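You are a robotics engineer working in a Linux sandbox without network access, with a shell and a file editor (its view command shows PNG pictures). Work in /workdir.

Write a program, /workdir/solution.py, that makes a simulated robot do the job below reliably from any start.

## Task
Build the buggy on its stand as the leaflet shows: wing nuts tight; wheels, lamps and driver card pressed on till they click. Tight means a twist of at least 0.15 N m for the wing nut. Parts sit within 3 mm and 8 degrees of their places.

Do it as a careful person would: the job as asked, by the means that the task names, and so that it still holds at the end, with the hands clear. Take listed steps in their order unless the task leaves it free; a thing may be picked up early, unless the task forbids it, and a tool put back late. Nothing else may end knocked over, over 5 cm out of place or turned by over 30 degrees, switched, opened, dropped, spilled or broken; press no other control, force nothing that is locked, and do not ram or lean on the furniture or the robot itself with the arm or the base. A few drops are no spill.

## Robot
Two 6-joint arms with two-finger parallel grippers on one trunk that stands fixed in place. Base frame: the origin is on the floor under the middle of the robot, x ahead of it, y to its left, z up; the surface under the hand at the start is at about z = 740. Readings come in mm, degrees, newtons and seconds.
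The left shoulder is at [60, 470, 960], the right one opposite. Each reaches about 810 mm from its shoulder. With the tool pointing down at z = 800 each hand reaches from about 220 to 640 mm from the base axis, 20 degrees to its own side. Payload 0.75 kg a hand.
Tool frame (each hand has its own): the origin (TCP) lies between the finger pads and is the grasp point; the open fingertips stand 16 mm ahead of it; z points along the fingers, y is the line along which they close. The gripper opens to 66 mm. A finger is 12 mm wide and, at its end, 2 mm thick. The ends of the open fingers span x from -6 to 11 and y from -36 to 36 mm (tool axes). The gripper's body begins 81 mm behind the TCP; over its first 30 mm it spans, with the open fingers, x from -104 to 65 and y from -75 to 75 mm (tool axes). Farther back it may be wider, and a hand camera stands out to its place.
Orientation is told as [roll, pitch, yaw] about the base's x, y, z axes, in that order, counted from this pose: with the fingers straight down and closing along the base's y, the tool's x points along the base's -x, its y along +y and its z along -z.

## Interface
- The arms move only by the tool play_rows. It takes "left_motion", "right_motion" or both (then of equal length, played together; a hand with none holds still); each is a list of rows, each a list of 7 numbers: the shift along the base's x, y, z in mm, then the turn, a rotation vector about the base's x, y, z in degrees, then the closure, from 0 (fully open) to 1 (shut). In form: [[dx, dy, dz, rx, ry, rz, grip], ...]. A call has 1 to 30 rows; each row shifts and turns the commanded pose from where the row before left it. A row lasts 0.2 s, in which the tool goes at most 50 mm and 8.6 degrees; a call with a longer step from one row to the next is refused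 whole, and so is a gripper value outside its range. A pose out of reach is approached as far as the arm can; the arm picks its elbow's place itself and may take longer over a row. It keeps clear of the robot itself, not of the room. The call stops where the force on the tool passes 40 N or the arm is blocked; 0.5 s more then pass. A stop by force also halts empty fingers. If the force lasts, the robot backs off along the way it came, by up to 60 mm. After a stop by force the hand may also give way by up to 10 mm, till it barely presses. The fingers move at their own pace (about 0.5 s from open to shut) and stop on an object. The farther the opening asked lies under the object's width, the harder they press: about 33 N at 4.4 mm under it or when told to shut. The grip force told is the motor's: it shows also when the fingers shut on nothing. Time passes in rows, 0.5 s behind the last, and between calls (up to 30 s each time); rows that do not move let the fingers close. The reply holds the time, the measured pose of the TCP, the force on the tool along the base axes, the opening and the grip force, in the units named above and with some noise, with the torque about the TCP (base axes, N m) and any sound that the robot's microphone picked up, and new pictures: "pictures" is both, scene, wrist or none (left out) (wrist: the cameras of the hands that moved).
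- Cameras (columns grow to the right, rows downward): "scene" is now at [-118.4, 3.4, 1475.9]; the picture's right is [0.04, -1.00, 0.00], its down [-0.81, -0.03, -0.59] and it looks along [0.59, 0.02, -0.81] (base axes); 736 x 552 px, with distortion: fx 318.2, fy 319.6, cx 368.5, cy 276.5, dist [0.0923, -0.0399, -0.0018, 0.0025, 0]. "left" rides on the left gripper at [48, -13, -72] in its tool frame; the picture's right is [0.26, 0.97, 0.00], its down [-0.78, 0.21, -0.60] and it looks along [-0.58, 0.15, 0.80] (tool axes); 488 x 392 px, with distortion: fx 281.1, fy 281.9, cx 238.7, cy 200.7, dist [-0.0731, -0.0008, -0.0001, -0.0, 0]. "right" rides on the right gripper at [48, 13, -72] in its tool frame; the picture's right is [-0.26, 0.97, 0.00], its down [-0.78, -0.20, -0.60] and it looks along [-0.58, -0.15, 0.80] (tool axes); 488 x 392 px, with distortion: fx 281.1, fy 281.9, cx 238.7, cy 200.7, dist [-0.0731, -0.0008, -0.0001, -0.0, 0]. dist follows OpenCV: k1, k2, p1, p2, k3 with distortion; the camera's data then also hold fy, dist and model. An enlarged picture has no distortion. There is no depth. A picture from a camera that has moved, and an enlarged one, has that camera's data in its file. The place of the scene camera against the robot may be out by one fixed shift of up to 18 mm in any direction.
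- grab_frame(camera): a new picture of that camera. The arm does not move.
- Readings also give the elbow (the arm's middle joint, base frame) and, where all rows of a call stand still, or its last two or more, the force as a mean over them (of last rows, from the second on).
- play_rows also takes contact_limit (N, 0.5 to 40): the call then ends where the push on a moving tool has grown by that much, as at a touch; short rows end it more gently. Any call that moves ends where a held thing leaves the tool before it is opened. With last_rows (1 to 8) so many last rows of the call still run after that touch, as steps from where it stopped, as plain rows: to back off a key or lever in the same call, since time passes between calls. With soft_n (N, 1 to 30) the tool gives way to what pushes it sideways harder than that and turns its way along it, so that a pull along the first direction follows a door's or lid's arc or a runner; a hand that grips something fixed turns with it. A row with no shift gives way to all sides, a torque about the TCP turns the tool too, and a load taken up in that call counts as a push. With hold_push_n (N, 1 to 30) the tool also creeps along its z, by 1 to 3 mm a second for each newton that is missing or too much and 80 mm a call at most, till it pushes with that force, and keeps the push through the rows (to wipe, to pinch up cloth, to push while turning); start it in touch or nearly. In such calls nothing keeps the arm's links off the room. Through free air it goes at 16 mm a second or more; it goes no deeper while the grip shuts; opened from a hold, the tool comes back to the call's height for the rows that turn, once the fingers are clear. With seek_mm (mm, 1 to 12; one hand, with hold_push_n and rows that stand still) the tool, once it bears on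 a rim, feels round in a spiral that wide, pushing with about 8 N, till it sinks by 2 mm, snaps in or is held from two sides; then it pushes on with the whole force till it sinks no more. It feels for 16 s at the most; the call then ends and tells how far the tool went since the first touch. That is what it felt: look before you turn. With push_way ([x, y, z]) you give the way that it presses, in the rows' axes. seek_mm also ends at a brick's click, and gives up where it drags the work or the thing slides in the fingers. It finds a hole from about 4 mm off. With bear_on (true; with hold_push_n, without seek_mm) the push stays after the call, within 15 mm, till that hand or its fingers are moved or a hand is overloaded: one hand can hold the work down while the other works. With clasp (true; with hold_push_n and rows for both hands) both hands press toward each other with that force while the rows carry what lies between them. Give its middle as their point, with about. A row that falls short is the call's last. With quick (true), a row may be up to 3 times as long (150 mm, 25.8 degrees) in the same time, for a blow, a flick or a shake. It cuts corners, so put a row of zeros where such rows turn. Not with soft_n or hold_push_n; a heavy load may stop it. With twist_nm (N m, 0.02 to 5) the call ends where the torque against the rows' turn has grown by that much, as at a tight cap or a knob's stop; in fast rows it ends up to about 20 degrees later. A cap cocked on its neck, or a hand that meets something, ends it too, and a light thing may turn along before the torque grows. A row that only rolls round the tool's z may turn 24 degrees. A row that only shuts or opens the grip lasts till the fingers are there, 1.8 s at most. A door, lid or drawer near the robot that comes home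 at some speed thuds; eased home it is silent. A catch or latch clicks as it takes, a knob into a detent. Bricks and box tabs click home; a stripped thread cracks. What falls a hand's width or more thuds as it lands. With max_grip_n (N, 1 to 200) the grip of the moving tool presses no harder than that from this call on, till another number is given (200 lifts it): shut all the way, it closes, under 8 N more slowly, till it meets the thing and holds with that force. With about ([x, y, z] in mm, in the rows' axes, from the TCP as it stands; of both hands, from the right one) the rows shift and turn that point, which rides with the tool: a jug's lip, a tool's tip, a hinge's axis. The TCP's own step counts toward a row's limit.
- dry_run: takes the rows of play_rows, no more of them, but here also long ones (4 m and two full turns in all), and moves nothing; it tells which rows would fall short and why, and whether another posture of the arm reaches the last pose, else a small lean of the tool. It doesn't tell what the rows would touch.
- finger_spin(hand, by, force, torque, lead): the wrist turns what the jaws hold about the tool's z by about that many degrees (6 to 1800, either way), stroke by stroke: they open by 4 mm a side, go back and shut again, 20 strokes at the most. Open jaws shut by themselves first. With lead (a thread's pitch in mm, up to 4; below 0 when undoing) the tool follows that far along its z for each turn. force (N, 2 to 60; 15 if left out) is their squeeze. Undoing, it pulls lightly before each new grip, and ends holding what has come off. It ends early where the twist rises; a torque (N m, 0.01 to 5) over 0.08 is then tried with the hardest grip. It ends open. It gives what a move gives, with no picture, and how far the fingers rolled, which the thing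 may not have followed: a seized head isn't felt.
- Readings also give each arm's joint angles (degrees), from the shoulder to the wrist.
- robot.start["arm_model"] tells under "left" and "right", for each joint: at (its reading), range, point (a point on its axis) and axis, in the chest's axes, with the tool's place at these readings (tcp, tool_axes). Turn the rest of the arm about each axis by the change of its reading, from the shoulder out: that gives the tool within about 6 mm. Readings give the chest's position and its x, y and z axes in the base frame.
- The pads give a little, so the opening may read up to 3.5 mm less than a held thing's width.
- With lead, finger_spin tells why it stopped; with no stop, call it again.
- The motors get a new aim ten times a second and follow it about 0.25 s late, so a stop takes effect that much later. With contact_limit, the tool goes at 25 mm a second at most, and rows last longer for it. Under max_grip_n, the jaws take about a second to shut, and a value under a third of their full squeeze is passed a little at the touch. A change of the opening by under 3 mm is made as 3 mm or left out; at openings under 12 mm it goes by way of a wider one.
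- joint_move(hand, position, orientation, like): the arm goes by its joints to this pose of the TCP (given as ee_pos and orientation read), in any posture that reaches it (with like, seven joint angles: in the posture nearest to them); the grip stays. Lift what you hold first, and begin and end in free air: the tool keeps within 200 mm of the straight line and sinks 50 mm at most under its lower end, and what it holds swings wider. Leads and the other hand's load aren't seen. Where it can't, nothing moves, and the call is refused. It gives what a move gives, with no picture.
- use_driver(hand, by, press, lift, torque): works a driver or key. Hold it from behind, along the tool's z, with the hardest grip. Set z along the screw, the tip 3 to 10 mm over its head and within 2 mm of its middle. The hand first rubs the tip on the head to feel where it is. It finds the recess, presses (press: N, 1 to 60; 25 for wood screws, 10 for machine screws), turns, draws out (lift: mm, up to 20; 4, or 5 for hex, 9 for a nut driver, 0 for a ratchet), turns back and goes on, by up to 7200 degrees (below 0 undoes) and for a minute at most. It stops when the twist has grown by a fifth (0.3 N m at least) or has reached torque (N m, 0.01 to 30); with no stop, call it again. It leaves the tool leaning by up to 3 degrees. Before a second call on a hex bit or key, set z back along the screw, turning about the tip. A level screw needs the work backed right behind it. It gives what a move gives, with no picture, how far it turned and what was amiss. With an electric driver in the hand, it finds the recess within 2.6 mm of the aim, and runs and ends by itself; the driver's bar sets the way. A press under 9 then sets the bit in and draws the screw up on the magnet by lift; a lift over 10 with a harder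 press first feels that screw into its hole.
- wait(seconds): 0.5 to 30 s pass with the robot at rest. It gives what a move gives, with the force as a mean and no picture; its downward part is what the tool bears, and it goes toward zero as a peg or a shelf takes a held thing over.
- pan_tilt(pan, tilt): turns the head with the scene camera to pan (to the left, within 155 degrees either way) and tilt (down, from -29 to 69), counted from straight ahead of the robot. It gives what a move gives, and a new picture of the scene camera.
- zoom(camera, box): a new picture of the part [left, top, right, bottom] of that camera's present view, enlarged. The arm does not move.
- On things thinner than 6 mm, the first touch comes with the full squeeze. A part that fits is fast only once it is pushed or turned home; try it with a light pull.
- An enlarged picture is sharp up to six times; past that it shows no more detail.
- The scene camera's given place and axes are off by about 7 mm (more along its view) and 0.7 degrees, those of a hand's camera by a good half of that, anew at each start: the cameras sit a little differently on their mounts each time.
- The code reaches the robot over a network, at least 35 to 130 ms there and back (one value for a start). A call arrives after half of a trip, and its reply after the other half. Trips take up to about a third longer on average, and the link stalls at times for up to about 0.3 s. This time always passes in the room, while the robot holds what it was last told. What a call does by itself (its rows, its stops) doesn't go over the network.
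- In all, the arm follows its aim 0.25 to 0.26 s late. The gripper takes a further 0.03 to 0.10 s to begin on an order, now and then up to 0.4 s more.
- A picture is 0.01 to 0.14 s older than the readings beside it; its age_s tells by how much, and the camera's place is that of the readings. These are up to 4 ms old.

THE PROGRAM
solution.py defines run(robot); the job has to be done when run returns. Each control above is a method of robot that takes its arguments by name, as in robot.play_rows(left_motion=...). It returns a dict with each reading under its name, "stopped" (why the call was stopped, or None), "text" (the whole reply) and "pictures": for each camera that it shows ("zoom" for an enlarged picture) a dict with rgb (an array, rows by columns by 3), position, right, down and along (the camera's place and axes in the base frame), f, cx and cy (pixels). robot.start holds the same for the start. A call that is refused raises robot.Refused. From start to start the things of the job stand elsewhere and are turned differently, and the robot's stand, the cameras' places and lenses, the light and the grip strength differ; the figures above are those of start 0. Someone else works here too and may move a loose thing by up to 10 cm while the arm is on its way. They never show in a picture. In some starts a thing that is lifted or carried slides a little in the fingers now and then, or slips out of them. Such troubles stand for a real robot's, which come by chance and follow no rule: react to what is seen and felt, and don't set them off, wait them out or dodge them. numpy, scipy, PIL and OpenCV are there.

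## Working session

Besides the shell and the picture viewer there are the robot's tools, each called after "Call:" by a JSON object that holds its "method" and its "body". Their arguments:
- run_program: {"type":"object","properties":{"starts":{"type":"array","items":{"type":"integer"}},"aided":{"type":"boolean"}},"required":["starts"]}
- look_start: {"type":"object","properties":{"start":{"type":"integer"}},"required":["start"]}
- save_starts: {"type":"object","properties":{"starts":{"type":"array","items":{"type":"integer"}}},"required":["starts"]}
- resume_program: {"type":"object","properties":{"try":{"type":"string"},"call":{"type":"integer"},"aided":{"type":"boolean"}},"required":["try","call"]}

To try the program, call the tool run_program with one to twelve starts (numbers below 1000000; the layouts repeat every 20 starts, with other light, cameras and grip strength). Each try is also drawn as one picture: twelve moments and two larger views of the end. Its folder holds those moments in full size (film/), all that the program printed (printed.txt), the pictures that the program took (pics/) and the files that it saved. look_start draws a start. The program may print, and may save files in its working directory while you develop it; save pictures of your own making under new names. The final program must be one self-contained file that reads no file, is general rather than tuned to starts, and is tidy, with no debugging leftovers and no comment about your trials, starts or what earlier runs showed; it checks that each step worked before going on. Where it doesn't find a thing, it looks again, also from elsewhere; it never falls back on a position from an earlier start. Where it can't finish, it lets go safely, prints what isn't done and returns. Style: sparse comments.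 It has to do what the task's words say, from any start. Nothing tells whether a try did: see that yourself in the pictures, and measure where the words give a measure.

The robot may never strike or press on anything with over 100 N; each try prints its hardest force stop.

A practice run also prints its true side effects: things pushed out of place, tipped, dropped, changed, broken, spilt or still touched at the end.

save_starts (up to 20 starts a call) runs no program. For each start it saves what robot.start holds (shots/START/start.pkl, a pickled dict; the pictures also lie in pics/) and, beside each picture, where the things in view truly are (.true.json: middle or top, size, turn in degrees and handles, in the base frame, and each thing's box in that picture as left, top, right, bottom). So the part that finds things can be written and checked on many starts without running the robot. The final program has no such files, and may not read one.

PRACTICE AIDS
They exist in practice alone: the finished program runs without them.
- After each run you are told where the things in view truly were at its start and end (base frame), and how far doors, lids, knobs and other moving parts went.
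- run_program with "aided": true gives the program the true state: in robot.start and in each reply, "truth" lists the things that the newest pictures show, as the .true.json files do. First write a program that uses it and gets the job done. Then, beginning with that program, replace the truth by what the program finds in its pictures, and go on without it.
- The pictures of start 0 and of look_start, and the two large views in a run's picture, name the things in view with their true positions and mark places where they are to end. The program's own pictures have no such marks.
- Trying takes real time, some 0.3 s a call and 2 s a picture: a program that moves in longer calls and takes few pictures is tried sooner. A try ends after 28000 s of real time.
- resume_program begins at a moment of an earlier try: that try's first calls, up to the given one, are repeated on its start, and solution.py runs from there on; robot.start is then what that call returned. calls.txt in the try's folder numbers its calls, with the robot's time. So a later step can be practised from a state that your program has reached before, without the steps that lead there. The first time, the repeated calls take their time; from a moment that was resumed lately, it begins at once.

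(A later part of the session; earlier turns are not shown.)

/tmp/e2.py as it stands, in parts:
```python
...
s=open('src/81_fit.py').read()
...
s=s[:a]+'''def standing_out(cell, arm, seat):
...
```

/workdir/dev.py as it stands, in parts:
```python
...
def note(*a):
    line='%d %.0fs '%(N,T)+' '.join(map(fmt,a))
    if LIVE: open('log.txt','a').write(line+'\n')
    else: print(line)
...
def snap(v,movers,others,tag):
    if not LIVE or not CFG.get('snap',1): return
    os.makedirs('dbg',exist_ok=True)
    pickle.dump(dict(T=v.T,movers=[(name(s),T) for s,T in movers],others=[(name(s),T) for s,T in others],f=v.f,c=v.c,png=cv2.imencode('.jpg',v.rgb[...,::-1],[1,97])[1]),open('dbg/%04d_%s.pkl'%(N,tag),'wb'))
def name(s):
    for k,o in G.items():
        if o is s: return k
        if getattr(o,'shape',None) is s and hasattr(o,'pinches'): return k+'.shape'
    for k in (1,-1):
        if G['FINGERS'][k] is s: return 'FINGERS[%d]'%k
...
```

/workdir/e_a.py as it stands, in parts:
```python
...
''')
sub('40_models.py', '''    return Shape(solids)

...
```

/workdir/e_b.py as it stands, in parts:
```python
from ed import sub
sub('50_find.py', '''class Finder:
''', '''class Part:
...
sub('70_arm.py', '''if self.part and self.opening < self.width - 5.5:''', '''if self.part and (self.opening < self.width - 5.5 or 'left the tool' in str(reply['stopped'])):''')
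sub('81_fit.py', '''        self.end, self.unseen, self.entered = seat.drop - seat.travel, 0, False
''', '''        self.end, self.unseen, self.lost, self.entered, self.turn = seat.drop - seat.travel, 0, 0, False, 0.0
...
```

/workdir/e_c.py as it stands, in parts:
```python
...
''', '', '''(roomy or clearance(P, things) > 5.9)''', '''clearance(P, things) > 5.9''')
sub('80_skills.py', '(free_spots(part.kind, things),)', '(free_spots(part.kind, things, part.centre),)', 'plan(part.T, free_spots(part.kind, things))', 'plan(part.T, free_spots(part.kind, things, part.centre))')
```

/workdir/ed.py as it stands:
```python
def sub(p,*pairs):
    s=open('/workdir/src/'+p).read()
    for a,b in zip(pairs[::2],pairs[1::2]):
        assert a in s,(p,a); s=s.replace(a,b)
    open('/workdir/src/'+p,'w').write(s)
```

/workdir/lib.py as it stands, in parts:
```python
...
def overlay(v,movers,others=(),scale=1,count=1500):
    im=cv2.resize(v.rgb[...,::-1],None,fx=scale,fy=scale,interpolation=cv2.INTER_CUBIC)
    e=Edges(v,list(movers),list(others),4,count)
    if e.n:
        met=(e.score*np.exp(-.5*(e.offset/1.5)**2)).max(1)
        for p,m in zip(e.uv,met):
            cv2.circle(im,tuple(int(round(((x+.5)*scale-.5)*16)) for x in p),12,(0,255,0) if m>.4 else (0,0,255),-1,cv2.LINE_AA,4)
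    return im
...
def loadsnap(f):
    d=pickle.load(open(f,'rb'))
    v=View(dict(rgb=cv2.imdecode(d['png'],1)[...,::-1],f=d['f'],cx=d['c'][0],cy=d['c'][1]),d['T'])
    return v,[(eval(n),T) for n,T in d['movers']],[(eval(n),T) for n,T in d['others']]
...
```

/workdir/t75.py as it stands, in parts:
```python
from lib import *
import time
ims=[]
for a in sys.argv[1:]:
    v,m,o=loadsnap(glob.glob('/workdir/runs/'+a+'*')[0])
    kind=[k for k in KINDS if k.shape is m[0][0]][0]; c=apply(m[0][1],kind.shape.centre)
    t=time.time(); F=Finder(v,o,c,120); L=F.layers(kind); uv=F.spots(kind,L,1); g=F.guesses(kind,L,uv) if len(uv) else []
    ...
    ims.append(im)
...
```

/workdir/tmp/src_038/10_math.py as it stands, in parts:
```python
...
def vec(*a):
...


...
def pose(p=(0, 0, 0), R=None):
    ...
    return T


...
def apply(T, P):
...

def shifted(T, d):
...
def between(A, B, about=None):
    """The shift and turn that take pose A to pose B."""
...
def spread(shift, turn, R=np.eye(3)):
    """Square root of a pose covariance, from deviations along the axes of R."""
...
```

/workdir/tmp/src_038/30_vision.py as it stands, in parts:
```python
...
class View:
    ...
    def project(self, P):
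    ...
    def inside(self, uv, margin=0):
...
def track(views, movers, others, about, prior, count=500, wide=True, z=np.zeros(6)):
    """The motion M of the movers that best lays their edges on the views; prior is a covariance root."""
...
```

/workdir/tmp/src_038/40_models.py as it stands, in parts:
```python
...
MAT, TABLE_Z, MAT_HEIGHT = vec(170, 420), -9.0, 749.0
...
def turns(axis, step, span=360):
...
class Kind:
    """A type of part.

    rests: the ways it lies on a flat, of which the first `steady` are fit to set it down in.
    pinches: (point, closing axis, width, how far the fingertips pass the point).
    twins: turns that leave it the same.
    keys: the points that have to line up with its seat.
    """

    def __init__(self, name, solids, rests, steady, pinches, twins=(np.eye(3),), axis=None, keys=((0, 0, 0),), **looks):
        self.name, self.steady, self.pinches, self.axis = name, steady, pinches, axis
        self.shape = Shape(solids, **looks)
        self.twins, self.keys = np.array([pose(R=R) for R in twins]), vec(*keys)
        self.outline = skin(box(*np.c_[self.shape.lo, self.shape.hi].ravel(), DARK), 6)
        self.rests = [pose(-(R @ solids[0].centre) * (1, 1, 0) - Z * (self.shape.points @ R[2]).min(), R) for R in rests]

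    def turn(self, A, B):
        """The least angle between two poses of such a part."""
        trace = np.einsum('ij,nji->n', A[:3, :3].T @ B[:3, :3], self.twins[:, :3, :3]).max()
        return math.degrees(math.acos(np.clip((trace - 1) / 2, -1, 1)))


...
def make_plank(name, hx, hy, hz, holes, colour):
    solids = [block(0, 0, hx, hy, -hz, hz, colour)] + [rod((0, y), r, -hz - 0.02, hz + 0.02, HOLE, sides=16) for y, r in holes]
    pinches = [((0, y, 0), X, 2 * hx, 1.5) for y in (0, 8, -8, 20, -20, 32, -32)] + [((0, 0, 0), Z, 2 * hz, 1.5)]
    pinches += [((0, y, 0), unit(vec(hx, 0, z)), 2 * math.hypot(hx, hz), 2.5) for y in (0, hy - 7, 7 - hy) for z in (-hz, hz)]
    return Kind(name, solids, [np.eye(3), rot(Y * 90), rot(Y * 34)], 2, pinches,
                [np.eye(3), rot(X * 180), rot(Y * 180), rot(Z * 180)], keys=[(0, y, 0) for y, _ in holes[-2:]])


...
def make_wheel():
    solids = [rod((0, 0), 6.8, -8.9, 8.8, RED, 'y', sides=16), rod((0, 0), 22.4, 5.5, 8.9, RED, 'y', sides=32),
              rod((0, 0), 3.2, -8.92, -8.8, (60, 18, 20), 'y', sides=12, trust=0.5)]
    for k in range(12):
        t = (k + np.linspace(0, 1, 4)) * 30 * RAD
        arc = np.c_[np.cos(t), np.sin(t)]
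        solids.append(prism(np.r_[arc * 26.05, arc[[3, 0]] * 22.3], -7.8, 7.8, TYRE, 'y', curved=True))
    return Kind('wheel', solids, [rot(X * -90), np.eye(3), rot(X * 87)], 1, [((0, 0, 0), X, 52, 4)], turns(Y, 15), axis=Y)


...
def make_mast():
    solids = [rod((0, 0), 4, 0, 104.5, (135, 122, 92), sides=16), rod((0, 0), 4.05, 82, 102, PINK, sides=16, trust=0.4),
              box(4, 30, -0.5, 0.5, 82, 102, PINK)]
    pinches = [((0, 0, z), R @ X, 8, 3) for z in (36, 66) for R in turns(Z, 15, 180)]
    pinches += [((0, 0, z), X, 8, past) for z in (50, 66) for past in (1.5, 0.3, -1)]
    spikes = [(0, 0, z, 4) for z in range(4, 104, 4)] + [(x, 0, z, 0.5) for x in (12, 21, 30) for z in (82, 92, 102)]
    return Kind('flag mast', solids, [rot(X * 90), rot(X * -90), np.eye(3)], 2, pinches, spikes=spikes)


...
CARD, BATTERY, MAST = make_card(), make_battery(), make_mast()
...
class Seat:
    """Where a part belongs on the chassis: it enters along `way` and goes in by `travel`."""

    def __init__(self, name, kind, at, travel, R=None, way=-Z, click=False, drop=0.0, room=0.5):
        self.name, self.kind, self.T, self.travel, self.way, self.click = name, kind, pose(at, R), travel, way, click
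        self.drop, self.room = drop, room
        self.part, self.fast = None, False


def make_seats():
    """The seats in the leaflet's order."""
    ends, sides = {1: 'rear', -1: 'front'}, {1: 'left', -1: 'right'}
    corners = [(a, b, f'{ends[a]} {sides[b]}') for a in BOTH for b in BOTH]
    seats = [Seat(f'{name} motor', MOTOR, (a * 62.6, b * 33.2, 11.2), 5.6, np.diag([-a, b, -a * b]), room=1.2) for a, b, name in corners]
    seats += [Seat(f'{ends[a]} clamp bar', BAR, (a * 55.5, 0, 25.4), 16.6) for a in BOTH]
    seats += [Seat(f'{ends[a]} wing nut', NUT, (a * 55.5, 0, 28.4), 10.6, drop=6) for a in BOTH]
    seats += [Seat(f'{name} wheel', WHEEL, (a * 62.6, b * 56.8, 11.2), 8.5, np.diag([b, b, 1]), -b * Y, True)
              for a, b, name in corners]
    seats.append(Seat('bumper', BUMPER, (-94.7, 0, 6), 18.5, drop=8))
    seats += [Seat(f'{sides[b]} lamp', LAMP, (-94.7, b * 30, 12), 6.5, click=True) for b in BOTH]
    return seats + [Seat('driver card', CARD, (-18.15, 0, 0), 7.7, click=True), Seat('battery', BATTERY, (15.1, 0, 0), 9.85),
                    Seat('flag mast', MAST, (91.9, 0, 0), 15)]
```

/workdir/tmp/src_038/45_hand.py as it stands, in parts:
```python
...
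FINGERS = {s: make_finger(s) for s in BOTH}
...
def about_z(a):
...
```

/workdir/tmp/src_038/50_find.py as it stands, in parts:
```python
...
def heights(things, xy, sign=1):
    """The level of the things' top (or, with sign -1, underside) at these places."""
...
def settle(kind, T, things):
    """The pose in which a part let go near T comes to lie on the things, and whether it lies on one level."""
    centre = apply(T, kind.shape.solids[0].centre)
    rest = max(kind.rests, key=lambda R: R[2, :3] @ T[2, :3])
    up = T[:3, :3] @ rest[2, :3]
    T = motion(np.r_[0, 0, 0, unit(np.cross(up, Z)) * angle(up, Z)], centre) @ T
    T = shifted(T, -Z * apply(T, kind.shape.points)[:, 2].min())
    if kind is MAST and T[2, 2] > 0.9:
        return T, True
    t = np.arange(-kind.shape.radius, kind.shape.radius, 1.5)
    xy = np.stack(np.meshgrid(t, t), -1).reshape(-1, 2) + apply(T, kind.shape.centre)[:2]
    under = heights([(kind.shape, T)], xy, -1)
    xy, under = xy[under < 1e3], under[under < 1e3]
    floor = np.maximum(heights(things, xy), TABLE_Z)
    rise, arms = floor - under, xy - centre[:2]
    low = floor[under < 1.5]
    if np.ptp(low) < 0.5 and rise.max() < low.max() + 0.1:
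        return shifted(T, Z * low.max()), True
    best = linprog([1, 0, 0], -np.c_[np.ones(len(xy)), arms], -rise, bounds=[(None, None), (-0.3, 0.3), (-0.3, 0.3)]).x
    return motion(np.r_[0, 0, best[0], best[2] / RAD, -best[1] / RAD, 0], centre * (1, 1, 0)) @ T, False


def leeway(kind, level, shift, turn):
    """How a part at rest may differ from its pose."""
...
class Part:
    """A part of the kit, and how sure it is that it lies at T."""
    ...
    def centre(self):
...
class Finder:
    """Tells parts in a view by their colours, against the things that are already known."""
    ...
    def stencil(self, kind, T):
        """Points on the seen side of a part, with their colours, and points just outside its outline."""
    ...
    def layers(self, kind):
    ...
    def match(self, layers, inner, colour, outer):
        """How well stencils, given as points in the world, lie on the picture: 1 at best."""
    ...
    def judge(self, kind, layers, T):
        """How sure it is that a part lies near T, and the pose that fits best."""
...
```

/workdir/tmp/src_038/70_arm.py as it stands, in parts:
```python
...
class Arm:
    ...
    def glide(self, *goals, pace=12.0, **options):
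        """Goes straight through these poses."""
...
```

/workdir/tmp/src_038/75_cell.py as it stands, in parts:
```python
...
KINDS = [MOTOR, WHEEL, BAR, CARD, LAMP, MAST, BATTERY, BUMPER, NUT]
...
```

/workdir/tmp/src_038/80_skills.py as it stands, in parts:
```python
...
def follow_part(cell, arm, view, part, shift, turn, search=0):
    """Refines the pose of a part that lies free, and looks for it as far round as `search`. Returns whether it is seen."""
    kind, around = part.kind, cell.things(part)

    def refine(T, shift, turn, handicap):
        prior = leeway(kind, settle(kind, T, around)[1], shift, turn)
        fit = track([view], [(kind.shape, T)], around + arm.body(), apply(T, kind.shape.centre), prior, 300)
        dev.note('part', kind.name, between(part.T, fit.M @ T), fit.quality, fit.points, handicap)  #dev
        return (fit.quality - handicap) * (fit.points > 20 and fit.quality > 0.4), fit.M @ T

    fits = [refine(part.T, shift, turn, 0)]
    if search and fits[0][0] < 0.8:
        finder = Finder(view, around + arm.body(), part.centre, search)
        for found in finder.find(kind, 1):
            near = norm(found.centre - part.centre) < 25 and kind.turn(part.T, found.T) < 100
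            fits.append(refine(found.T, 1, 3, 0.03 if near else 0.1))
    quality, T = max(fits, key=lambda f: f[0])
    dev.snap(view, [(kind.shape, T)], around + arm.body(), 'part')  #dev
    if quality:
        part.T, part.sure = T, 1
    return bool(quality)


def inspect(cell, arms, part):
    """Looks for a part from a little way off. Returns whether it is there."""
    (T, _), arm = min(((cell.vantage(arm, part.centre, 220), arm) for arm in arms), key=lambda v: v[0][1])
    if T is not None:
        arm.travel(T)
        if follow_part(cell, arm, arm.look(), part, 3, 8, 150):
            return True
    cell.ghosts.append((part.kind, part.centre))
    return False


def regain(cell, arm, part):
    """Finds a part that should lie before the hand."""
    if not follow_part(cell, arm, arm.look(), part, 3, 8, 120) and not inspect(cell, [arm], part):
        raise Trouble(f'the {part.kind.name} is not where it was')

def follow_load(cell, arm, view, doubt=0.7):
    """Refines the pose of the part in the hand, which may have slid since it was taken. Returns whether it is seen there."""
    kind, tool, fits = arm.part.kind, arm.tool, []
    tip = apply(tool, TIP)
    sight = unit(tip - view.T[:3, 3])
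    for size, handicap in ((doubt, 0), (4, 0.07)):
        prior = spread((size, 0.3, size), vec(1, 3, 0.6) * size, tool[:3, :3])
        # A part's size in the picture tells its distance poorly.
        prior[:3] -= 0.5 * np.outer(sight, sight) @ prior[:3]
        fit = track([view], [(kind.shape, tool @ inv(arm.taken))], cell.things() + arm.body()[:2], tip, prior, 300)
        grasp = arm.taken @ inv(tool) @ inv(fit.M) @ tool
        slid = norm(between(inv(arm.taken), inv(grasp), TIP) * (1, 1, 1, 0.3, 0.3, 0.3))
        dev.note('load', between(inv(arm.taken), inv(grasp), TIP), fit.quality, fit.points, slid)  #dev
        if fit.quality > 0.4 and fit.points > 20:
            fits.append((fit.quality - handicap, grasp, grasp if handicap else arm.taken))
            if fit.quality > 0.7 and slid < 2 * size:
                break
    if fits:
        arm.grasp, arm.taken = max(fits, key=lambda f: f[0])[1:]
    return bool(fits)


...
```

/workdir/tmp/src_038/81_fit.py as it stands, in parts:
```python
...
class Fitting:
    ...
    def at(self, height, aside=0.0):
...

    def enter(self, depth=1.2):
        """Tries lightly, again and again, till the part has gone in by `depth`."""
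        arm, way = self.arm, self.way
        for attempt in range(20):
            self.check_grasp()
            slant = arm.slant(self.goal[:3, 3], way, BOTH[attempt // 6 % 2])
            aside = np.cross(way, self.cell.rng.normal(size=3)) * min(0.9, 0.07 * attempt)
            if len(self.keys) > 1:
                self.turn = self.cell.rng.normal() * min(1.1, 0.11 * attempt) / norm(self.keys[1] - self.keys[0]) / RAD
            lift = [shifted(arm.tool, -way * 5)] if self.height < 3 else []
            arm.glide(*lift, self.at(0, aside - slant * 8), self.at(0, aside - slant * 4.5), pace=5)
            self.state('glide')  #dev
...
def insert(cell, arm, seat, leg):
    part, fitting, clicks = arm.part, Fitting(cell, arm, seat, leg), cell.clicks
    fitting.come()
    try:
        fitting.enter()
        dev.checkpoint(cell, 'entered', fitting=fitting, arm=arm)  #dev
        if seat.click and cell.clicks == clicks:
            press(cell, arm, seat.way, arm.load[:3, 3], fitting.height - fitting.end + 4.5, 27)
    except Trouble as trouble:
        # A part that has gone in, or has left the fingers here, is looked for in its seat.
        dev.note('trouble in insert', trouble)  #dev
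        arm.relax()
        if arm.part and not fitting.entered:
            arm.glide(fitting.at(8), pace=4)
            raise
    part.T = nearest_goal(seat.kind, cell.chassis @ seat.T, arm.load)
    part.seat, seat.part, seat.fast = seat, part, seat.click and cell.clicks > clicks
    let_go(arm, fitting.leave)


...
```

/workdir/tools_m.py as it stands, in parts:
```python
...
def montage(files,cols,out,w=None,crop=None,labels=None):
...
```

View /workdir/tmp/a.png

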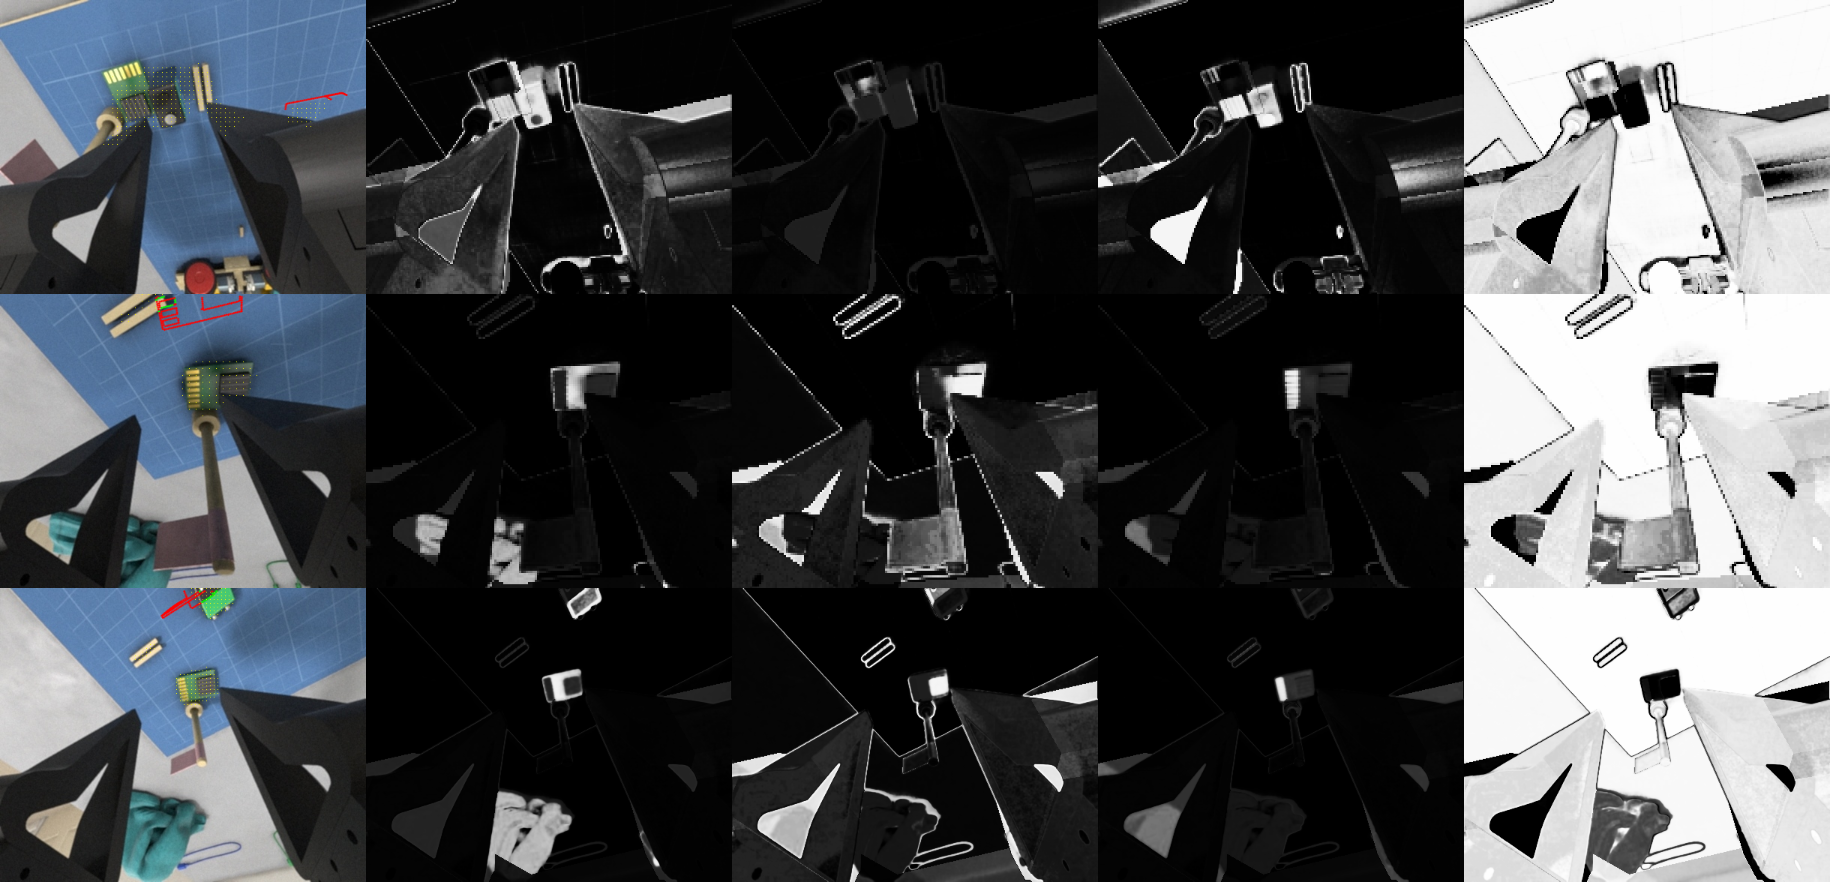

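```bash
cd /workdir && cat > e_f.py <<'E'
from ed import sub
sub('50_find.py',
'''    xy, under = xy[under < 1e3], under[under < 1e3]
    floor = np.maximum(heights(things, xy), TABLE_Z)
    rise, arms = floor - under, xy - centre[:2]
    low = floor[under < 1.5]
    if np.ptp(low) < 0.5 and rise.max() < low.max() + 0.1:
        return shifted(T, Z * low.max()), True
''','''    inner = cv2.erode((under < 1e3).reshape(len(t), -1).astype(np.uint8), np.ones((3, 3), np.uint8)).ravel() > 0
    xy, inner, under = xy[under < 1e3], inner[under < 1e3], under[under < 1e3]
    floor = np.maximum(heights([t for t in things if t[0] not in (MAST.shape, *FINGERS.values())], xy), TABLE_Z)
    rise, arms, low = floor - under, xy - centre[:2], floor[inner & (under < 1.5)]
    # What its very rim overlaps is taken to stand beside it.
    if len(low) and np.ptp(low) < 0.5 and rise[inner].max() < low.max() + 0.1:
        return shifted(T, Z * low.max()), True
''')
sub('40_models.py',
'''    keys: the points that have to line up with its seat.
''','''    keys: the points that have to line up with its seat.
    least: the share of its edges that a picture shows at the least where it truly is.
''',
'''axis=None, keys=((0, 0, 0),), **looks):
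        self.name, self.steady, self.pinches, self.axis = name, steady, pinches, axis
''','''axis=None, keys=((0, 0, 0),), least=0.55, **looks):
        self.name, self.steady, self.pinches, self.axis, self.least = name, steady, pinches, axis, least
''',
'''keys=[(0, y, 0) for y, _ in holes[-2:]])''','''keys=[(0, y, 0) for y, _ in holes[-2:]], least=0.43)''',
'''turns(Y, 15), axis=Y)''','''turns(Y, 15), axis=Y,
                least=0.5)''',
'''2, pinches, spikes=spikes)''','''2, pinches, least=0.4, spikes=spikes)''',
'''click=False, drop=0.0, room=0.5):''','''click=False, drop=0.0, room=0.5, ledge=0.0):''',
'''self.drop, self.room = drop, room''','''self.drop, self.room, self.ledge = drop, room, ledge''',
'''Seat('driver card', CARD, (-18.15, 0, 0), 7.7, click=True), Seat('battery', BATTERY, (15.1, 0, 0), 9.85),
                    Seat(''','''Seat('driver card', CARD, (-18.15, 0, 0), 7.7, click=True, ledge=1.7),
                    Seat('battery', BATTERY, (15.1, 0, 0), 9.85), Seat(''',
'''it enters along `way` and goes in by `travel`."""''','''it enters along `way` and goes in by `travel`.

    room: its sideways play. ledge: how deep it may still be caught. drop: how far it may be left to fall.
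    """''')
sub('80_skills.py',
'''fit.quality > 0.4), fit.M @ T''','''fit.quality > kind.least), fit.M @ T''',
'''        if fit.quality > 0.4 and fit.points > 20:
''','''        if fit.quality > (kind.least if handicap else 0.33) and fit.points > 20:
''')
sub('81_fit.py',
'''    def enter(self, depth=1.2):
        """Tries lightly, again and again, till the part has gone in by `depth`."""
        arm, way = self.arm, self.way
''','''    def enter(self):
        """Tries lightly, again and again, till the part has gone in."""
        arm, way, depth = self.arm, self.way, self.seat.ledge + 1.2
''',
'''                return True
        self.arm.glide(self.at(3), pace=4)
        return False
''','''                return True
            if self.height > -1.6:
                break
        self.draw_back(3)
        return False

    def draw_back(self, height):
        self.arm.glide(shifted(self.arm.tool, -self.way * max(height - self.height, 1)), pace=4)
''',
'''arm.glide(fitting.at(8), pace=4)''','''fitting.draw_back(8)''')
E
PYTHONPATH=. python e_f.py && sed -i 's/    for layer in L\[1\].*//; s/    print(.   .,L\[0\].*//' t75.py && ./r t75.py 038_start78/dbg/{0863,0865,0882,0884,0943,0945} 038_start40/dbg/{0735,0737} 038_start51/dbg/{0653,0655} | cut -c1-200
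```

```text
038_start78/dbg/0863 battery [  43.64 -357.85   23.78] 631 [(np.float64(0.48), array([  64., -356.,   13.])), (np.float64(0.46), array([  64., -350.,   13.])), (np.float64(0.45), array([  60., -354., 
    [('battery', 0.5400698850564962), ('_', 0.4344011210018383), ('_', 0.42200889632228483)] [array([  66.13, -359.21,   17.15])] 1.4s
038_start78/dbg/0865 battery [  45.19 -358.6    20.25] 644 [(np.float64(0.42), array([  63., -353.,   13.])), (np.float64(0.41), array([  65., -353.,   13.])), (np.float64(0.4), array([ -43., -337.,  
    [('battery', 0.4879529841134956)] [array([  66.91, -356.68,   20.21])] 1.5s
038_start78/dbg/0882 battery [  50.2  -358.86   21.19] 950 [(np.float64(0.38), array([  54., -366.,   24.])), (np.float64(0.35), array([  53., -354.,   13.])), (np.float64(0.34), array([  79., -412., 
    [('battery', 0.5065518826121833), ('_', 0.4265826958842246)] [array([  76.33, -416.23,   12.41])] 1.5s
038_start78/dbg/0884 battery [  44.95 -356.15   19.77] 702 [(np.float64(0.38), array([  78., -343.,   13.])), (np.float64(0.36), array([  86., -348.,   13.])), (np.float64(0.36), array([  89., -342., 
    [('battery', 0.49220864272468023), ('_', 0.49074416254867426), ('_', 0.4374625964265553)] [array([  75.91, -340.28,   31.28])] 1.7s
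038_start78/dbg/0943 driver card [  84.3  -349.02    5.94] 198 [(np.float64(0.54), array([  94., -325.,   10.])), (np.float64(0.48), array([  96., -325.,    6.])), (np.float64(0.48), array([  92., -32
    [('driver card', 0.6804064428284331)] [array([  95.8 , -324.55,    5.95])] 0.5s
038_start78/dbg/0945 driver card [  78.83 -347.14    5.94] 346 [(np.float64(0.7), array([  94., -326.,    6.])), (np.float64(0.63), array([  93., -325.,   10.])), (np.float64(0.55), array([  95., -322
    [('driver card', 0.748949603985592), ('_', 0.4568624308062868)] [array([  95.91, -324.78,    6.  ])] 1.1s
038_start40/dbg/0735 lamp [ -92.87 -454.18   -2.06] 513 [(np.float64(0.5), array([-143., -472.,   -2.])), (np.float64(0.48), array([-144., -472.,   -2.])), (np.float64(0.47), array([-144., -471.,   -2
    [('lamp', 0.5841289691683329)] [array([-143.5 , -471.26,   -2.06])] 0.4s
038_start40/dbg/0737 lamp [ -92.43 -454.29   -2.06] 312 [(np.float64(0.53), array([-144., -472.,   -2.])), (np.float64(0.53), array([-143., -473.,   -2.])), (np.float64(0.53), array([-143., -472.,   -
    [('lamp', 0.712566681336475)] [array([-143.4 , -471.58,   -2.06])] 0.4s
038_start51/dbg/0653 bumper [185.69 399.97   1.03] 1092 [(np.float64(0.42), array([165., 418.,   9.])), (np.float64(0.41), array([169., 421.,   1.])), (np.float64(0.4), array([169., 417.,  10.]))]
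    [('bumper', 0.506986310075095)] [array([142.73, 394.72,   8.92])] 2.3s
038_start51/dbg/0655 bumper [185.07 398.54   1.04] 1037 [(np.float64(0.43), array([185., 404.,  -3.])), (np.float64(0.43), array([182., 403.,   1.])), (np.float64(0.39), array([182., 400.,   1.]))]
    [('bumper', 0.4804379592648142)] [array([187.03, 404.08,  -2.97])] 1.9s
```

View /workdir/tmp/a.png

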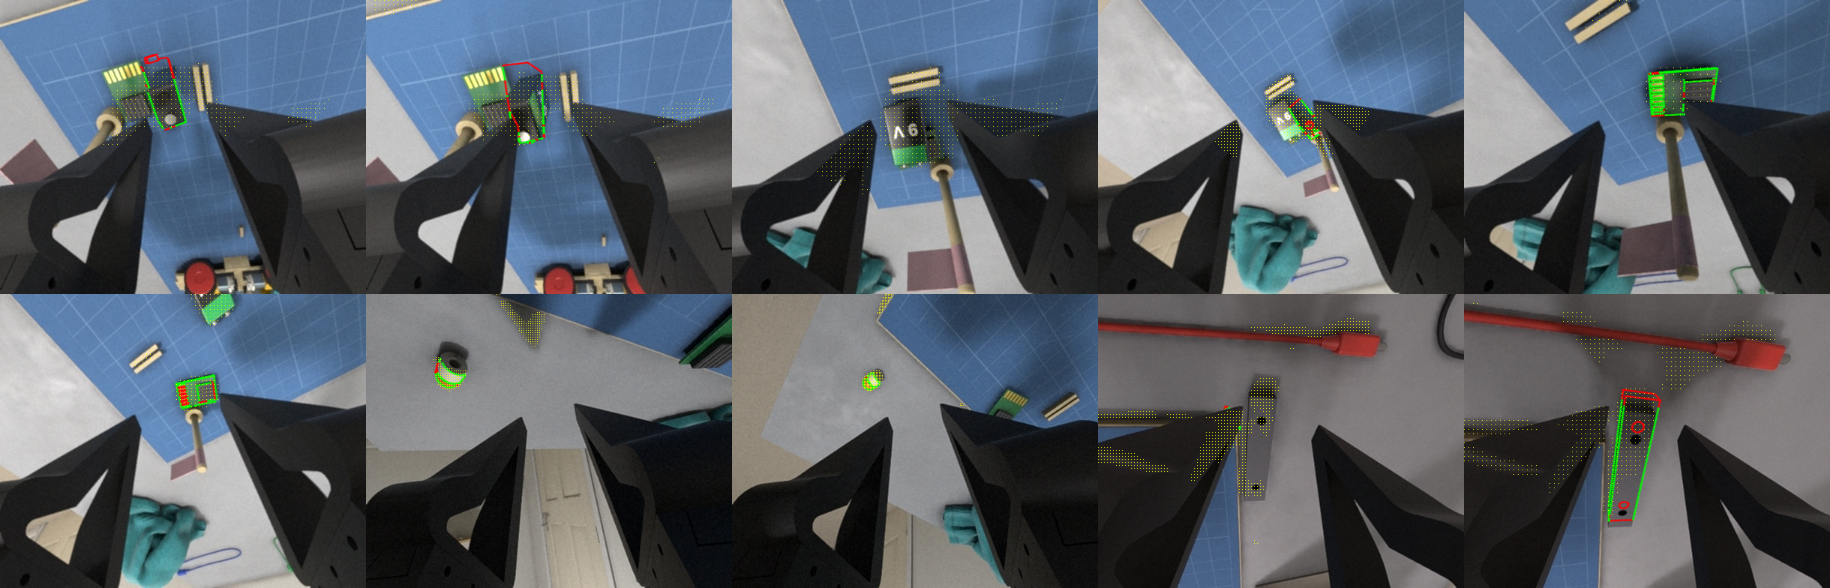

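```bash
cd /workdir && cat > t76.py <<'E'
from lib import *
ims=[]
for a in ('0863','0865'):
    v,m,o=loadsnap(glob.glob('/workdir/runs/038_start78/dbg/'+a+'*')[0])
    print([(dev.name(s) if dev.G else '',apply(T,s.centre).round()) for s,T in o if s in(CARD.shape,MAST.shape)])
    best=[]
    for x in (50,53,56,59):
      for y in (-360,-356,-352):
        T=pose((x,y,0),about_z(2)); f=track([v],[(BATTERY.shape,T)],o,T[:3,3]+Z*24,leeway(BATTERY,True,1,3),300); best.append((f.quality,x,y,f.M@T))
    best.sort(key=lambda b:-b[0]); print([(round(b[0],2),b[3][:2,3].round(1)) for b in best[:4]])
    T=best[0][3]; c=v.project(apply(T,BATTERY.shape.centre))[0].astype(int); S=3
    im=overlay(v,[(BATTERY.shape,T)],o,scale=S); raw=cv2.resize(v.rgb[...,::-1],None,fx=S,fy=S,interpolation=2); raw=np.uint8(255*(raw/255.)**.6)
    for i in (raw,im): ims.append(i[(c[1]-75)*S:(c[1]+75)*S,(c[0]-75)*S:(c[0]+75)*S])
montage(ims,4,'tmp/a.png')
E
./r t76.py; grep -E " part battery|sweep|survey" runs/038_start78/log.txt | head -20 | sed -E "s/\('(motor|wheel|clamp bar|wing nut|_|lamp|bumper)', [0-9.]+\),? ?//g" | cut -c1-170
```

```text
[('', array([  84., -359.,    6.])), ('', array([ 117., -355.,   52.]))]
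[(0.58, array([  60.9, -357.3])), (0.58, array([  60.9, -357.2])), (0.58, array([  60.9, -357.3])), (0.41, array([  50.6, -357.6]))]
[('', array([  84., -359.,    6.])), ('', array([ 117., -355.,   52.]))]
[(0.58, array([  49.7, -356.4])), (0.58, array([  49.7, -356.4])), (0.54, array([  49.7, -360.6])), (0.54, array([  49.8, -360.6]))]
8 9s survey [('driver card', 0.5), ('flag mast', 0.81), ('battery', 0.48), ] LACKING []
20 49s part battery [3.6 1.9 -0.0 0.0 -0.0 -2.7] 0.38 84.00 0
26 63s sweep [-143.2 -161.5 0.0] []
28 67s sweep [-174.2 -374.3 0.0] []
30 71s sweep [65.3 -428.5 0.0] []
32 74s sweep [111.8 -204.2 0.0] []
34 78s sweep [-2.1 -323.3 0.0] []
36 82s sweep [103.8 -21.8 0.0] []
39 92s sweep [-160.0 146.1 0.0] []
41 96s sweep [-168.8 398.5 0.0] []
43 100s sweep [65.8 434.2 0.0] []
45 103s sweep [114.0 229.3 0.0] []
47 106s sweep [-10.6 294.4 0.0] []
49 110s sweep [131.1 41.3 0.0] []
54 116s survey [('driver card', 0.52), ('flag mast', 0.81), ('battery', 0.48), ] LACKING []
64 152s part battery [4.0 2.0 0.0 0.0 -0.0 -2.8] 0.37 81.53 0
66 155s sweep [-150.7 -130.5 0.0] []
69 160s sweep [-157.1 -386.4 0.0] []
71 164s sweep [64.7 -448.1 0.0] []
73 167s part battery [-0.1 0.1 -0.0 0.1 0.1 -0.0] 0.81 170.89 0
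```

View /workdir/tmp/a.png

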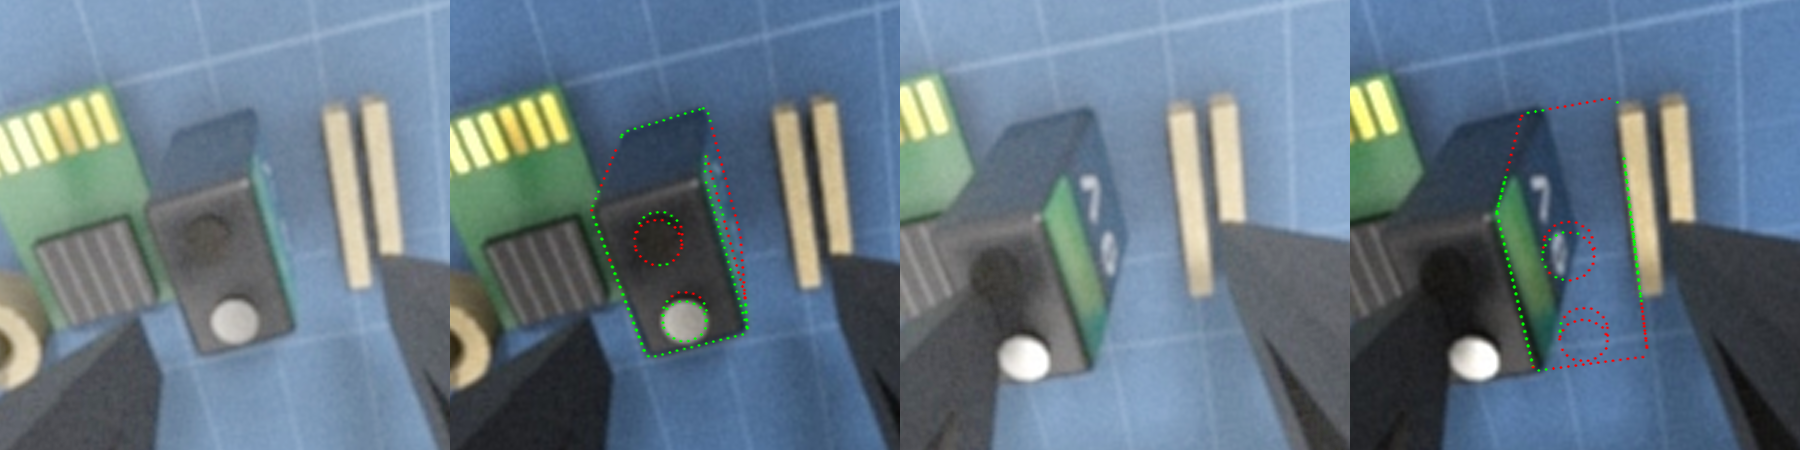

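```bash
cd /workdir && cat > t77.py <<'E'
from lib import *
import collections
R=collections.defaultdict(list)
for f in sorted(glob.glob('runs/'+sys.argv[1]+'_*/dbg/*_part.pkl')):
    v,m,o=loadsnap(f); kind=[k for k in KINDS if k.shape is m[0][0]][0]; T=m[0][1]; c=apply(T,kind.shape.centre)
    if not v.inside(v.project(c)[0]): continue
    F=Finder(v,o,c,60); mt=F.match(F.layers(kind),*F.stencil(kind,T)); q=track([v],m,o,c,spread(.1,.1),300,wide=False).quality
    R[kind.name].append((round(float(mt),2),round(q,2),f.split('start')[1][:2]+':'+f[-13:-9]))
for k,v in R.items():
    v.sort(); print(k,len(v),'median',np.median([x[0] for x in v]),' '.join('%.2f/%.2f@%s'%x for x in v[:9]))
E
(./r t77.py '03[67]' > tmp/p1.txt &) ; ./r t77.py 038; sleep 10; echo; cat tmp/p1.txt
```

```text
motor 38 median 0.84 0.68/0.56@78:0167 0.69/0.68@40:0093 0.71/0.74@78:0216 0.72/0.71@51:0098 0.72/0.77@42:0147 0.73/0.65@40:0116 0.75/0.69@40:0118 0.76/0.70@78:0171 0.77/0.66@40:0091
battery 24 median 0.45 0.11/0.44@78:0863 0.17/0.49@78:0865 0.24/0.64@78:0926 0.25/0.39@78:0882 0.27/0.39@78:0884 0.28/0.64@78:0924 0.30/0.36@78:0020 0.34/0.36@78:0064 0.35/0.73@78:1017
clamp bar 16 median 0.685 0.62/0.51@40:0142 0.63/0.60@42:0166 0.66/0.51@51:0117 0.66/0.56@78:0282 0.66/0.60@42:0193 0.67/0.52@51:0119 0.68/0.46@40:0171 0.68/0.47@40:0169 0.69/0.48@40:0144
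wing nut 38 median 0.81 0.55/0.74@78:0467 0.59/0.83@42:0234 0.60/0.80@42:0371 0.62/0.76@78:0318 0.64/0.79@51:0178 0.65/0.78@40:0213 0.67/0.69@40:0358 0.67/0.70@40:0356 0.71/0.73@51:0176
wheel 32 median 0.785 0.53/0.59@42:0541 0.53/0.61@78:0705 0.60/0.64@42:0539 0.63/0.65@78:0703 0.67/0.67@42:0626 0.71/0.63@42:0628 0.75/0.61@78:0619 0.76/0.64@42:0582 0.76/0.64@78:0576
bumper 14 median 0.44 0.13/0.65@78:0076 0.23/0.85@78:0023 0.24/0.68@78:0078 0.25/0.77@51:0663 0.26/0.97@51:0665 0.31/0.41@51:0653 0.40/0.37@51:0655 0.48/0.60@42:0665 0.51/0.61@42:0667
lamp 47 median 0.74 0.07/0.00@40:0735 0.07/0.01@40:0737 0.26/0.74@40:0691 0.40/0.71@42:0709 0.44/0.77@51:0018 0.48/0.88@40:0689 0.49/0.83@42:0691 0.49/0.90@42:0706 0.52/0.79@51:0737
driver card 26 median 0.645 0.07/0.21@78:0943 0.08/0.25@78:0945 0.14/0.38@78:0893 0.15/0.49@78:0891 0.16/0.59@78:0018 0.28/0.44@78:0904 0.35/0.50@78:0901 0.36/0.49@78:0906 0.52/0.74@78:0955
flag mast 8 median 0.6799999999999999 0.62/0.77@42:0888 0.64/0.71@51:0895 0.65/0.79@40:0863 0.67/0.81@78:1042 0.69/0.76@42:0890 0.69/0.78@78:1044 0.69/0.82@40:0861 0.71/0.74@51:0893

motor 38 median 0.85 0.65/0.69@21:0072 0.67/0.72@21:0095 0.68/0.73@38:0161 0.69/0.71@38:0109 0.73/0.69@21:0043 0.73/0.69@21:0093 0.76/0.62@38:0105 0.78/0.69@33:0109 0.78/0.73@21:0045
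clamp bar 16 median 0.69 0.63/0.48@21:0117 0.63/0.51@21:0115 0.63/0.60@33:0186 0.64/0.64@26:0202 0.66/0.50@21:0137 0.67/0.60@38:0202 0.68/0.50@33:0218 0.69/0.54@33:0188 0.69/0.60@38:0204
wing nut 22 median 0.735 0.46/0.73@26:0388 0.55/0.71@21:0162 0.56/0.74@38:0384 0.62/0.67@21:0160 0.63/0.73@26:0252 0.64/0.69@26:0386 0.65/0.70@38:0226 0.69/0.79@33:0437 0.69/0.80@33:0250
wheel 32 median 0.775 0.54/0.57@38:0624 0.58/0.57@26:0676 0.62/0.64@26:0674 0.66/0.61@38:0622 0.68/0.64@33:0624 0.72/0.65@38:0582 0.73/0.60@33:0669 0.73/0.66@38:0488 0.74/0.64@38:0490
bumper 28 median 0.62 0.16/0.68@38:0029 0.16/0.74@58:0071 0.20/0.66@38:0031 0.21/0.89@58:0021 0.24/0.71@58:0073 0.32/0.66@26:0724 0.38/0.69@26:0722 0.48/0.60@28:0017 0.49/0.64@22:0042
lamp 40 median 0.76 0.45/0.87@33:0810 0.46/0.51@21:0669 0.54/0.92@21:0671 0.57/0.75@38:0763 0.59/0.92@33:0808 0.60/0.83@21:0730 0.62/0.83@26:0800 0.62/0.85@26:0784 0.62/0.88@26:0752
driver card 38 median 0.685 0.38/0.75@24:0101 0.47/0.84@38:0816 0.48/0.66@58:0136 0.50/0.60@58:0018 0.50/0.74@24:0103 0.51/0.86@58:0149 0.54/0.69@38:0789 0.54/0.77@21:0756 0.55/0.71@26:0851
battery 29 median 0.56 0.29/0.58@21:0880 0.32/0.77@38:0860 0.33/0.00@58:0064 0.33/0.63@21:0884 0.37/0.79@38:0858 0.38/0.68@38:0880 0.42/0.71@38:0878 0.45/0.80@58:0192 0.45/0.82@22:0121
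flag mast 26 median 0.67 0.08/0.04@38:0902 0.12/0.07@38:0983 0.13/0.13@38:0904 0.22/0.14@38:0981 0.26/0.57@38:0931 0.40/0.40@38:0912 0.42/0.29@38:0927 0.63/0.45@38:0935 0.63/0.71@21:0912
```

```bash
cd /workdir && cp tmp/src_038/40_models.py tmp/40_old.py && cat > e_f.py <<'E'
from ed import sub
sub('40_models.py',
'''    least: the share of its edges that a picture shows at the least where it truly is.
''','',
'''axis=None, keys=((0, 0, 0),), least=0.55, **looks):
        self.name, self.steady, self.pinches, self.axis, self.least = name, steady, pinches, axis, least
''','''axis=None, keys=((0, 0, 0),), **looks):
        self.name, self.steady, self.pinches, self.axis = name, steady, pinches, axis
''',
''', least=0.43)''',''')''',
'''turns(Y, 15), axis=Y,
                least=0.5)''','''turns(Y, 15), axis=Y)''',
'''least=0.4, spikes''','''spikes''')
sub('80_skills.py',
'''    kind, around = part.kind, cell.things(part)

''','''    kind, around = part.kind, cell.things(part) + arm.body()
    finder = Finder(view, around, part.centre, search)
    layers = finder.layers(kind)

''',
'''around + arm.body(), apply(T, kind.shape.centre), prior, 300)
        dev.note('part', kind.name, between(part.T, fit.M @ T), fit.quality, fit.points, handicap)  #dev
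        return (fit.quality - handicap) * (fit.points > 20 and fit.quality > kind.least), fit.M @ T
''','''around, apply(T, kind.shape.centre), prior, 300)
        score = fit.quality + 0.6 * min(0.5, finder.match(layers, *finder.stencil(kind, fit.M @ T)))
        dev.note('part', kind.name, between(part.T, fit.M @ T), fit.quality, fit.points, handicap, score)  #dev
        return (score - handicap) * (fit.points > 20 and score > 0.7), fit.M @ T
''',
'''    if search and fits[0][0] < 0.8:
        finder = Finder(view, around + arm.body(), part.centre, search)
''','''    if search and fits[0][0] < 1.05:
        fits.append(refine(finder.judge(kind, layers, part.T)[1], 1, 3, 0.03))
''',
'''    quality, T = max(fits, key=lambda f: f[0])
    dev.snap(view, [(kind.shape, T)], around + arm.body(), 'part')  #dev
    if quality:
        part.T, part.sure = T, 1
    return bool(quality)
''','''    score, T = max(fits, key=lambda f: f[0])
    dev.snap(view, [(kind.shape, T)], around, 'part')  #dev
    if score:
        part.T, part.sure = T, 1
    return bool(score)
''',
'''(kind.least if handicap else 0.33)''','''(0.55 if handicap else 0.33)''')
E
PYTHONPATH=. python e_f.py && cat > t78.py <<'E'
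from lib import *
import time
class C:
    def things(s,but=None): return s.o
class A:
    def body(s): return []
ims=[]
for a in sys.argv[1:]:
    a,*sh=a.split(':')
    v,m,o=loadsnap(glob.glob('/workdir/runs/'+a+'*')[0])
    kind=[k for k in KINDS if k.shape is m[0][0]][0]; T=m[0][1]
    if sh: T=settle(kind,shifted(T,vec(*map(float,sh),0)),o)[0]
    c=C(); c.o=o; p=Part(kind,T,1); t=time.time(); print(a)
    ok=follow_part(c,A(),v,p,3,8,120); print('  ->',ok,p.centre,'%.1fs'%(time.time()-t)); ims.append(overlay(v,[(kind.shape,p.T)],o,.75))
montage(ims,5,'/workdir/tmp/a.png')
E
./r t78.py 038_start78/dbg/{0863:10:0,0865:9:0,0020,0064,0891,0901,0904,0906} 038_start51/dbg/{0653,0655} | cut -c1-100
```

```text
038_start78/dbg/0863
0 0s part battery [-10.0 -0.2 -0.0 -0.0 0.1 -0.3] 0.44 154.38 0 0.52
0 0s part battery [7.8 -0.7 4.6 -1.1 -19.8 -3.9] 0.38 180.54 0.03 0.47
0 0s part battery [13.5 -23.2 17.0 -23.7 105.2 127.9] 0.59 116.40 0.03 0.89
  -> True [  65.36 -357.65   21.32] 1.0s
038_start78/dbg/0865
0 0s part battery [-4.4 2.2 -0.0 -0.1 -0.0 -3.6] 0.58 183.85 0 0.67
0 0s part battery [4.6 1.2 2.6 4.0 -12.2 -3.2] 0.50 199.37 0.03 0.60
0 0s part battery [8.4 -21.3 24.2 -15.2 117.2 102.8] 0.50 135.64 0.03 0.73
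  -> True [  66.75 -356.48   22.02] 0.8s
038_start78/dbg/0020
0 0s part battery [7.9 -0.4 0.0 0.0 -0.0 -0.6] 0.42 75.53 0 0.63
0 0s part battery [14.0 -5.2 -21.7 7.7 -6.7 -2.1] 0.42 64.53 0.03 0.69
0 0s part battery [47.3 -92.9 -22.2 3.1 -12.4 -72.7] 0.00 0 0.10 0.16
  -> False [ -80.31 -205.05   32.36] 0.8s
038_start78/dbg/0064
0 0s part battery [7.8 -0.6 0.0 0.0 0.0 -0.2] 0.40 74.53 0 0.63
0 0s part battery [14.8 -1.4 -3.3 -0.1 -9.1 1.5] 0.34 78.59 0.03 0.53
0 0s part battery [50.8 -93.6 -22.0 2.7 -12.3 -74.0] 0.00 0 0.10 0.15
  -> False [ -79.76 -205.09   32.15] 0.8s
038_start78/dbg/0891
0 0s part driver card [-0.2 0.0 0.6 0.1 -2.8 0.4] 0.50 132.71 0 0.59
0 0s part driver card [2.2 -16.2 22.5 28.3 -2.1 6.3] 0.47 195.88 0.03 0.62
  -> False [  87.46 -354.13    6.64] 0.8s
038_start78/dbg/0901
0 0s part driver card [0.0 0.1 -0.0 -0.8 0.1 0.2] 0.50 215.36 0 0.73
0 0s part driver card [-1.0 -7.3 6.4 25.1 -10.5 -3.8] 0.44 200.50 0.03 0.63
0 0s part driver card [0.0 -0.3 0.9 -1.5 -1.5 -0.7] 0.50 202.66 0.03 0.74
  -> True [  82.4  -344.1    10.12] 0.8s
038_start78/dbg/0904
0 0s part driver card [0.2 -0.0 1.0 -0.4 -3.7 -0.1] 0.45 182.15 0 0.64
0 0s part driver card [-15.0 -2.2 11.2 10.5 -10.1 0.5] 0.47 173.44 0.03 0.62
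  -> False [  85.34 -346.2     7.9 ] 0.7s
038_start78/dbg/0906
0 0s part driver card [-0.2 0.1 0.8 -0.3 -1.5 0.0] 0.49 222.76 0 0.70
0 0s part driver card [-4.5 -6.7 14.3 13.5 -14.0 -1.6] 0.32 245.22 0.03 0.50
  -> False [  85.41 -345.52    6.33] 0.7s
038_start51/dbg/0653
0 0s part bumper [-0.6 -2.1 -0.0 0.0 -0.0 -0.2] 0.47 81.17 0 0.65
0 0s part bumper [0.8 9.1 -0.0 0.0 0.0 -1.2] 0.31 85.45 0.03 0.52
0 0s part bumper [-43.0 -5.2 7.9 -72.3 25.1 133.1] 0.00 0 0.10 0.23
  -> False [185.69 399.97   1.03] 1.2s
038_start51/dbg/0655
0 0s part bumper [-2.9 -0.5 -0.0 0.0 -0.0 3.7] 0.42 99.25 0 0.61
0 0s part bumper [2.4 0.1 0.0 0.0 0.0 3.7] 0.42 89.20 0.03 0.64
0 0s part bumper [1.9 4.9 -4.0 -51.7 3.8 -168.8] 0.56 149.41 0.03 0.78
  -> True [187.   403.39  -2.97] 1.1s
```

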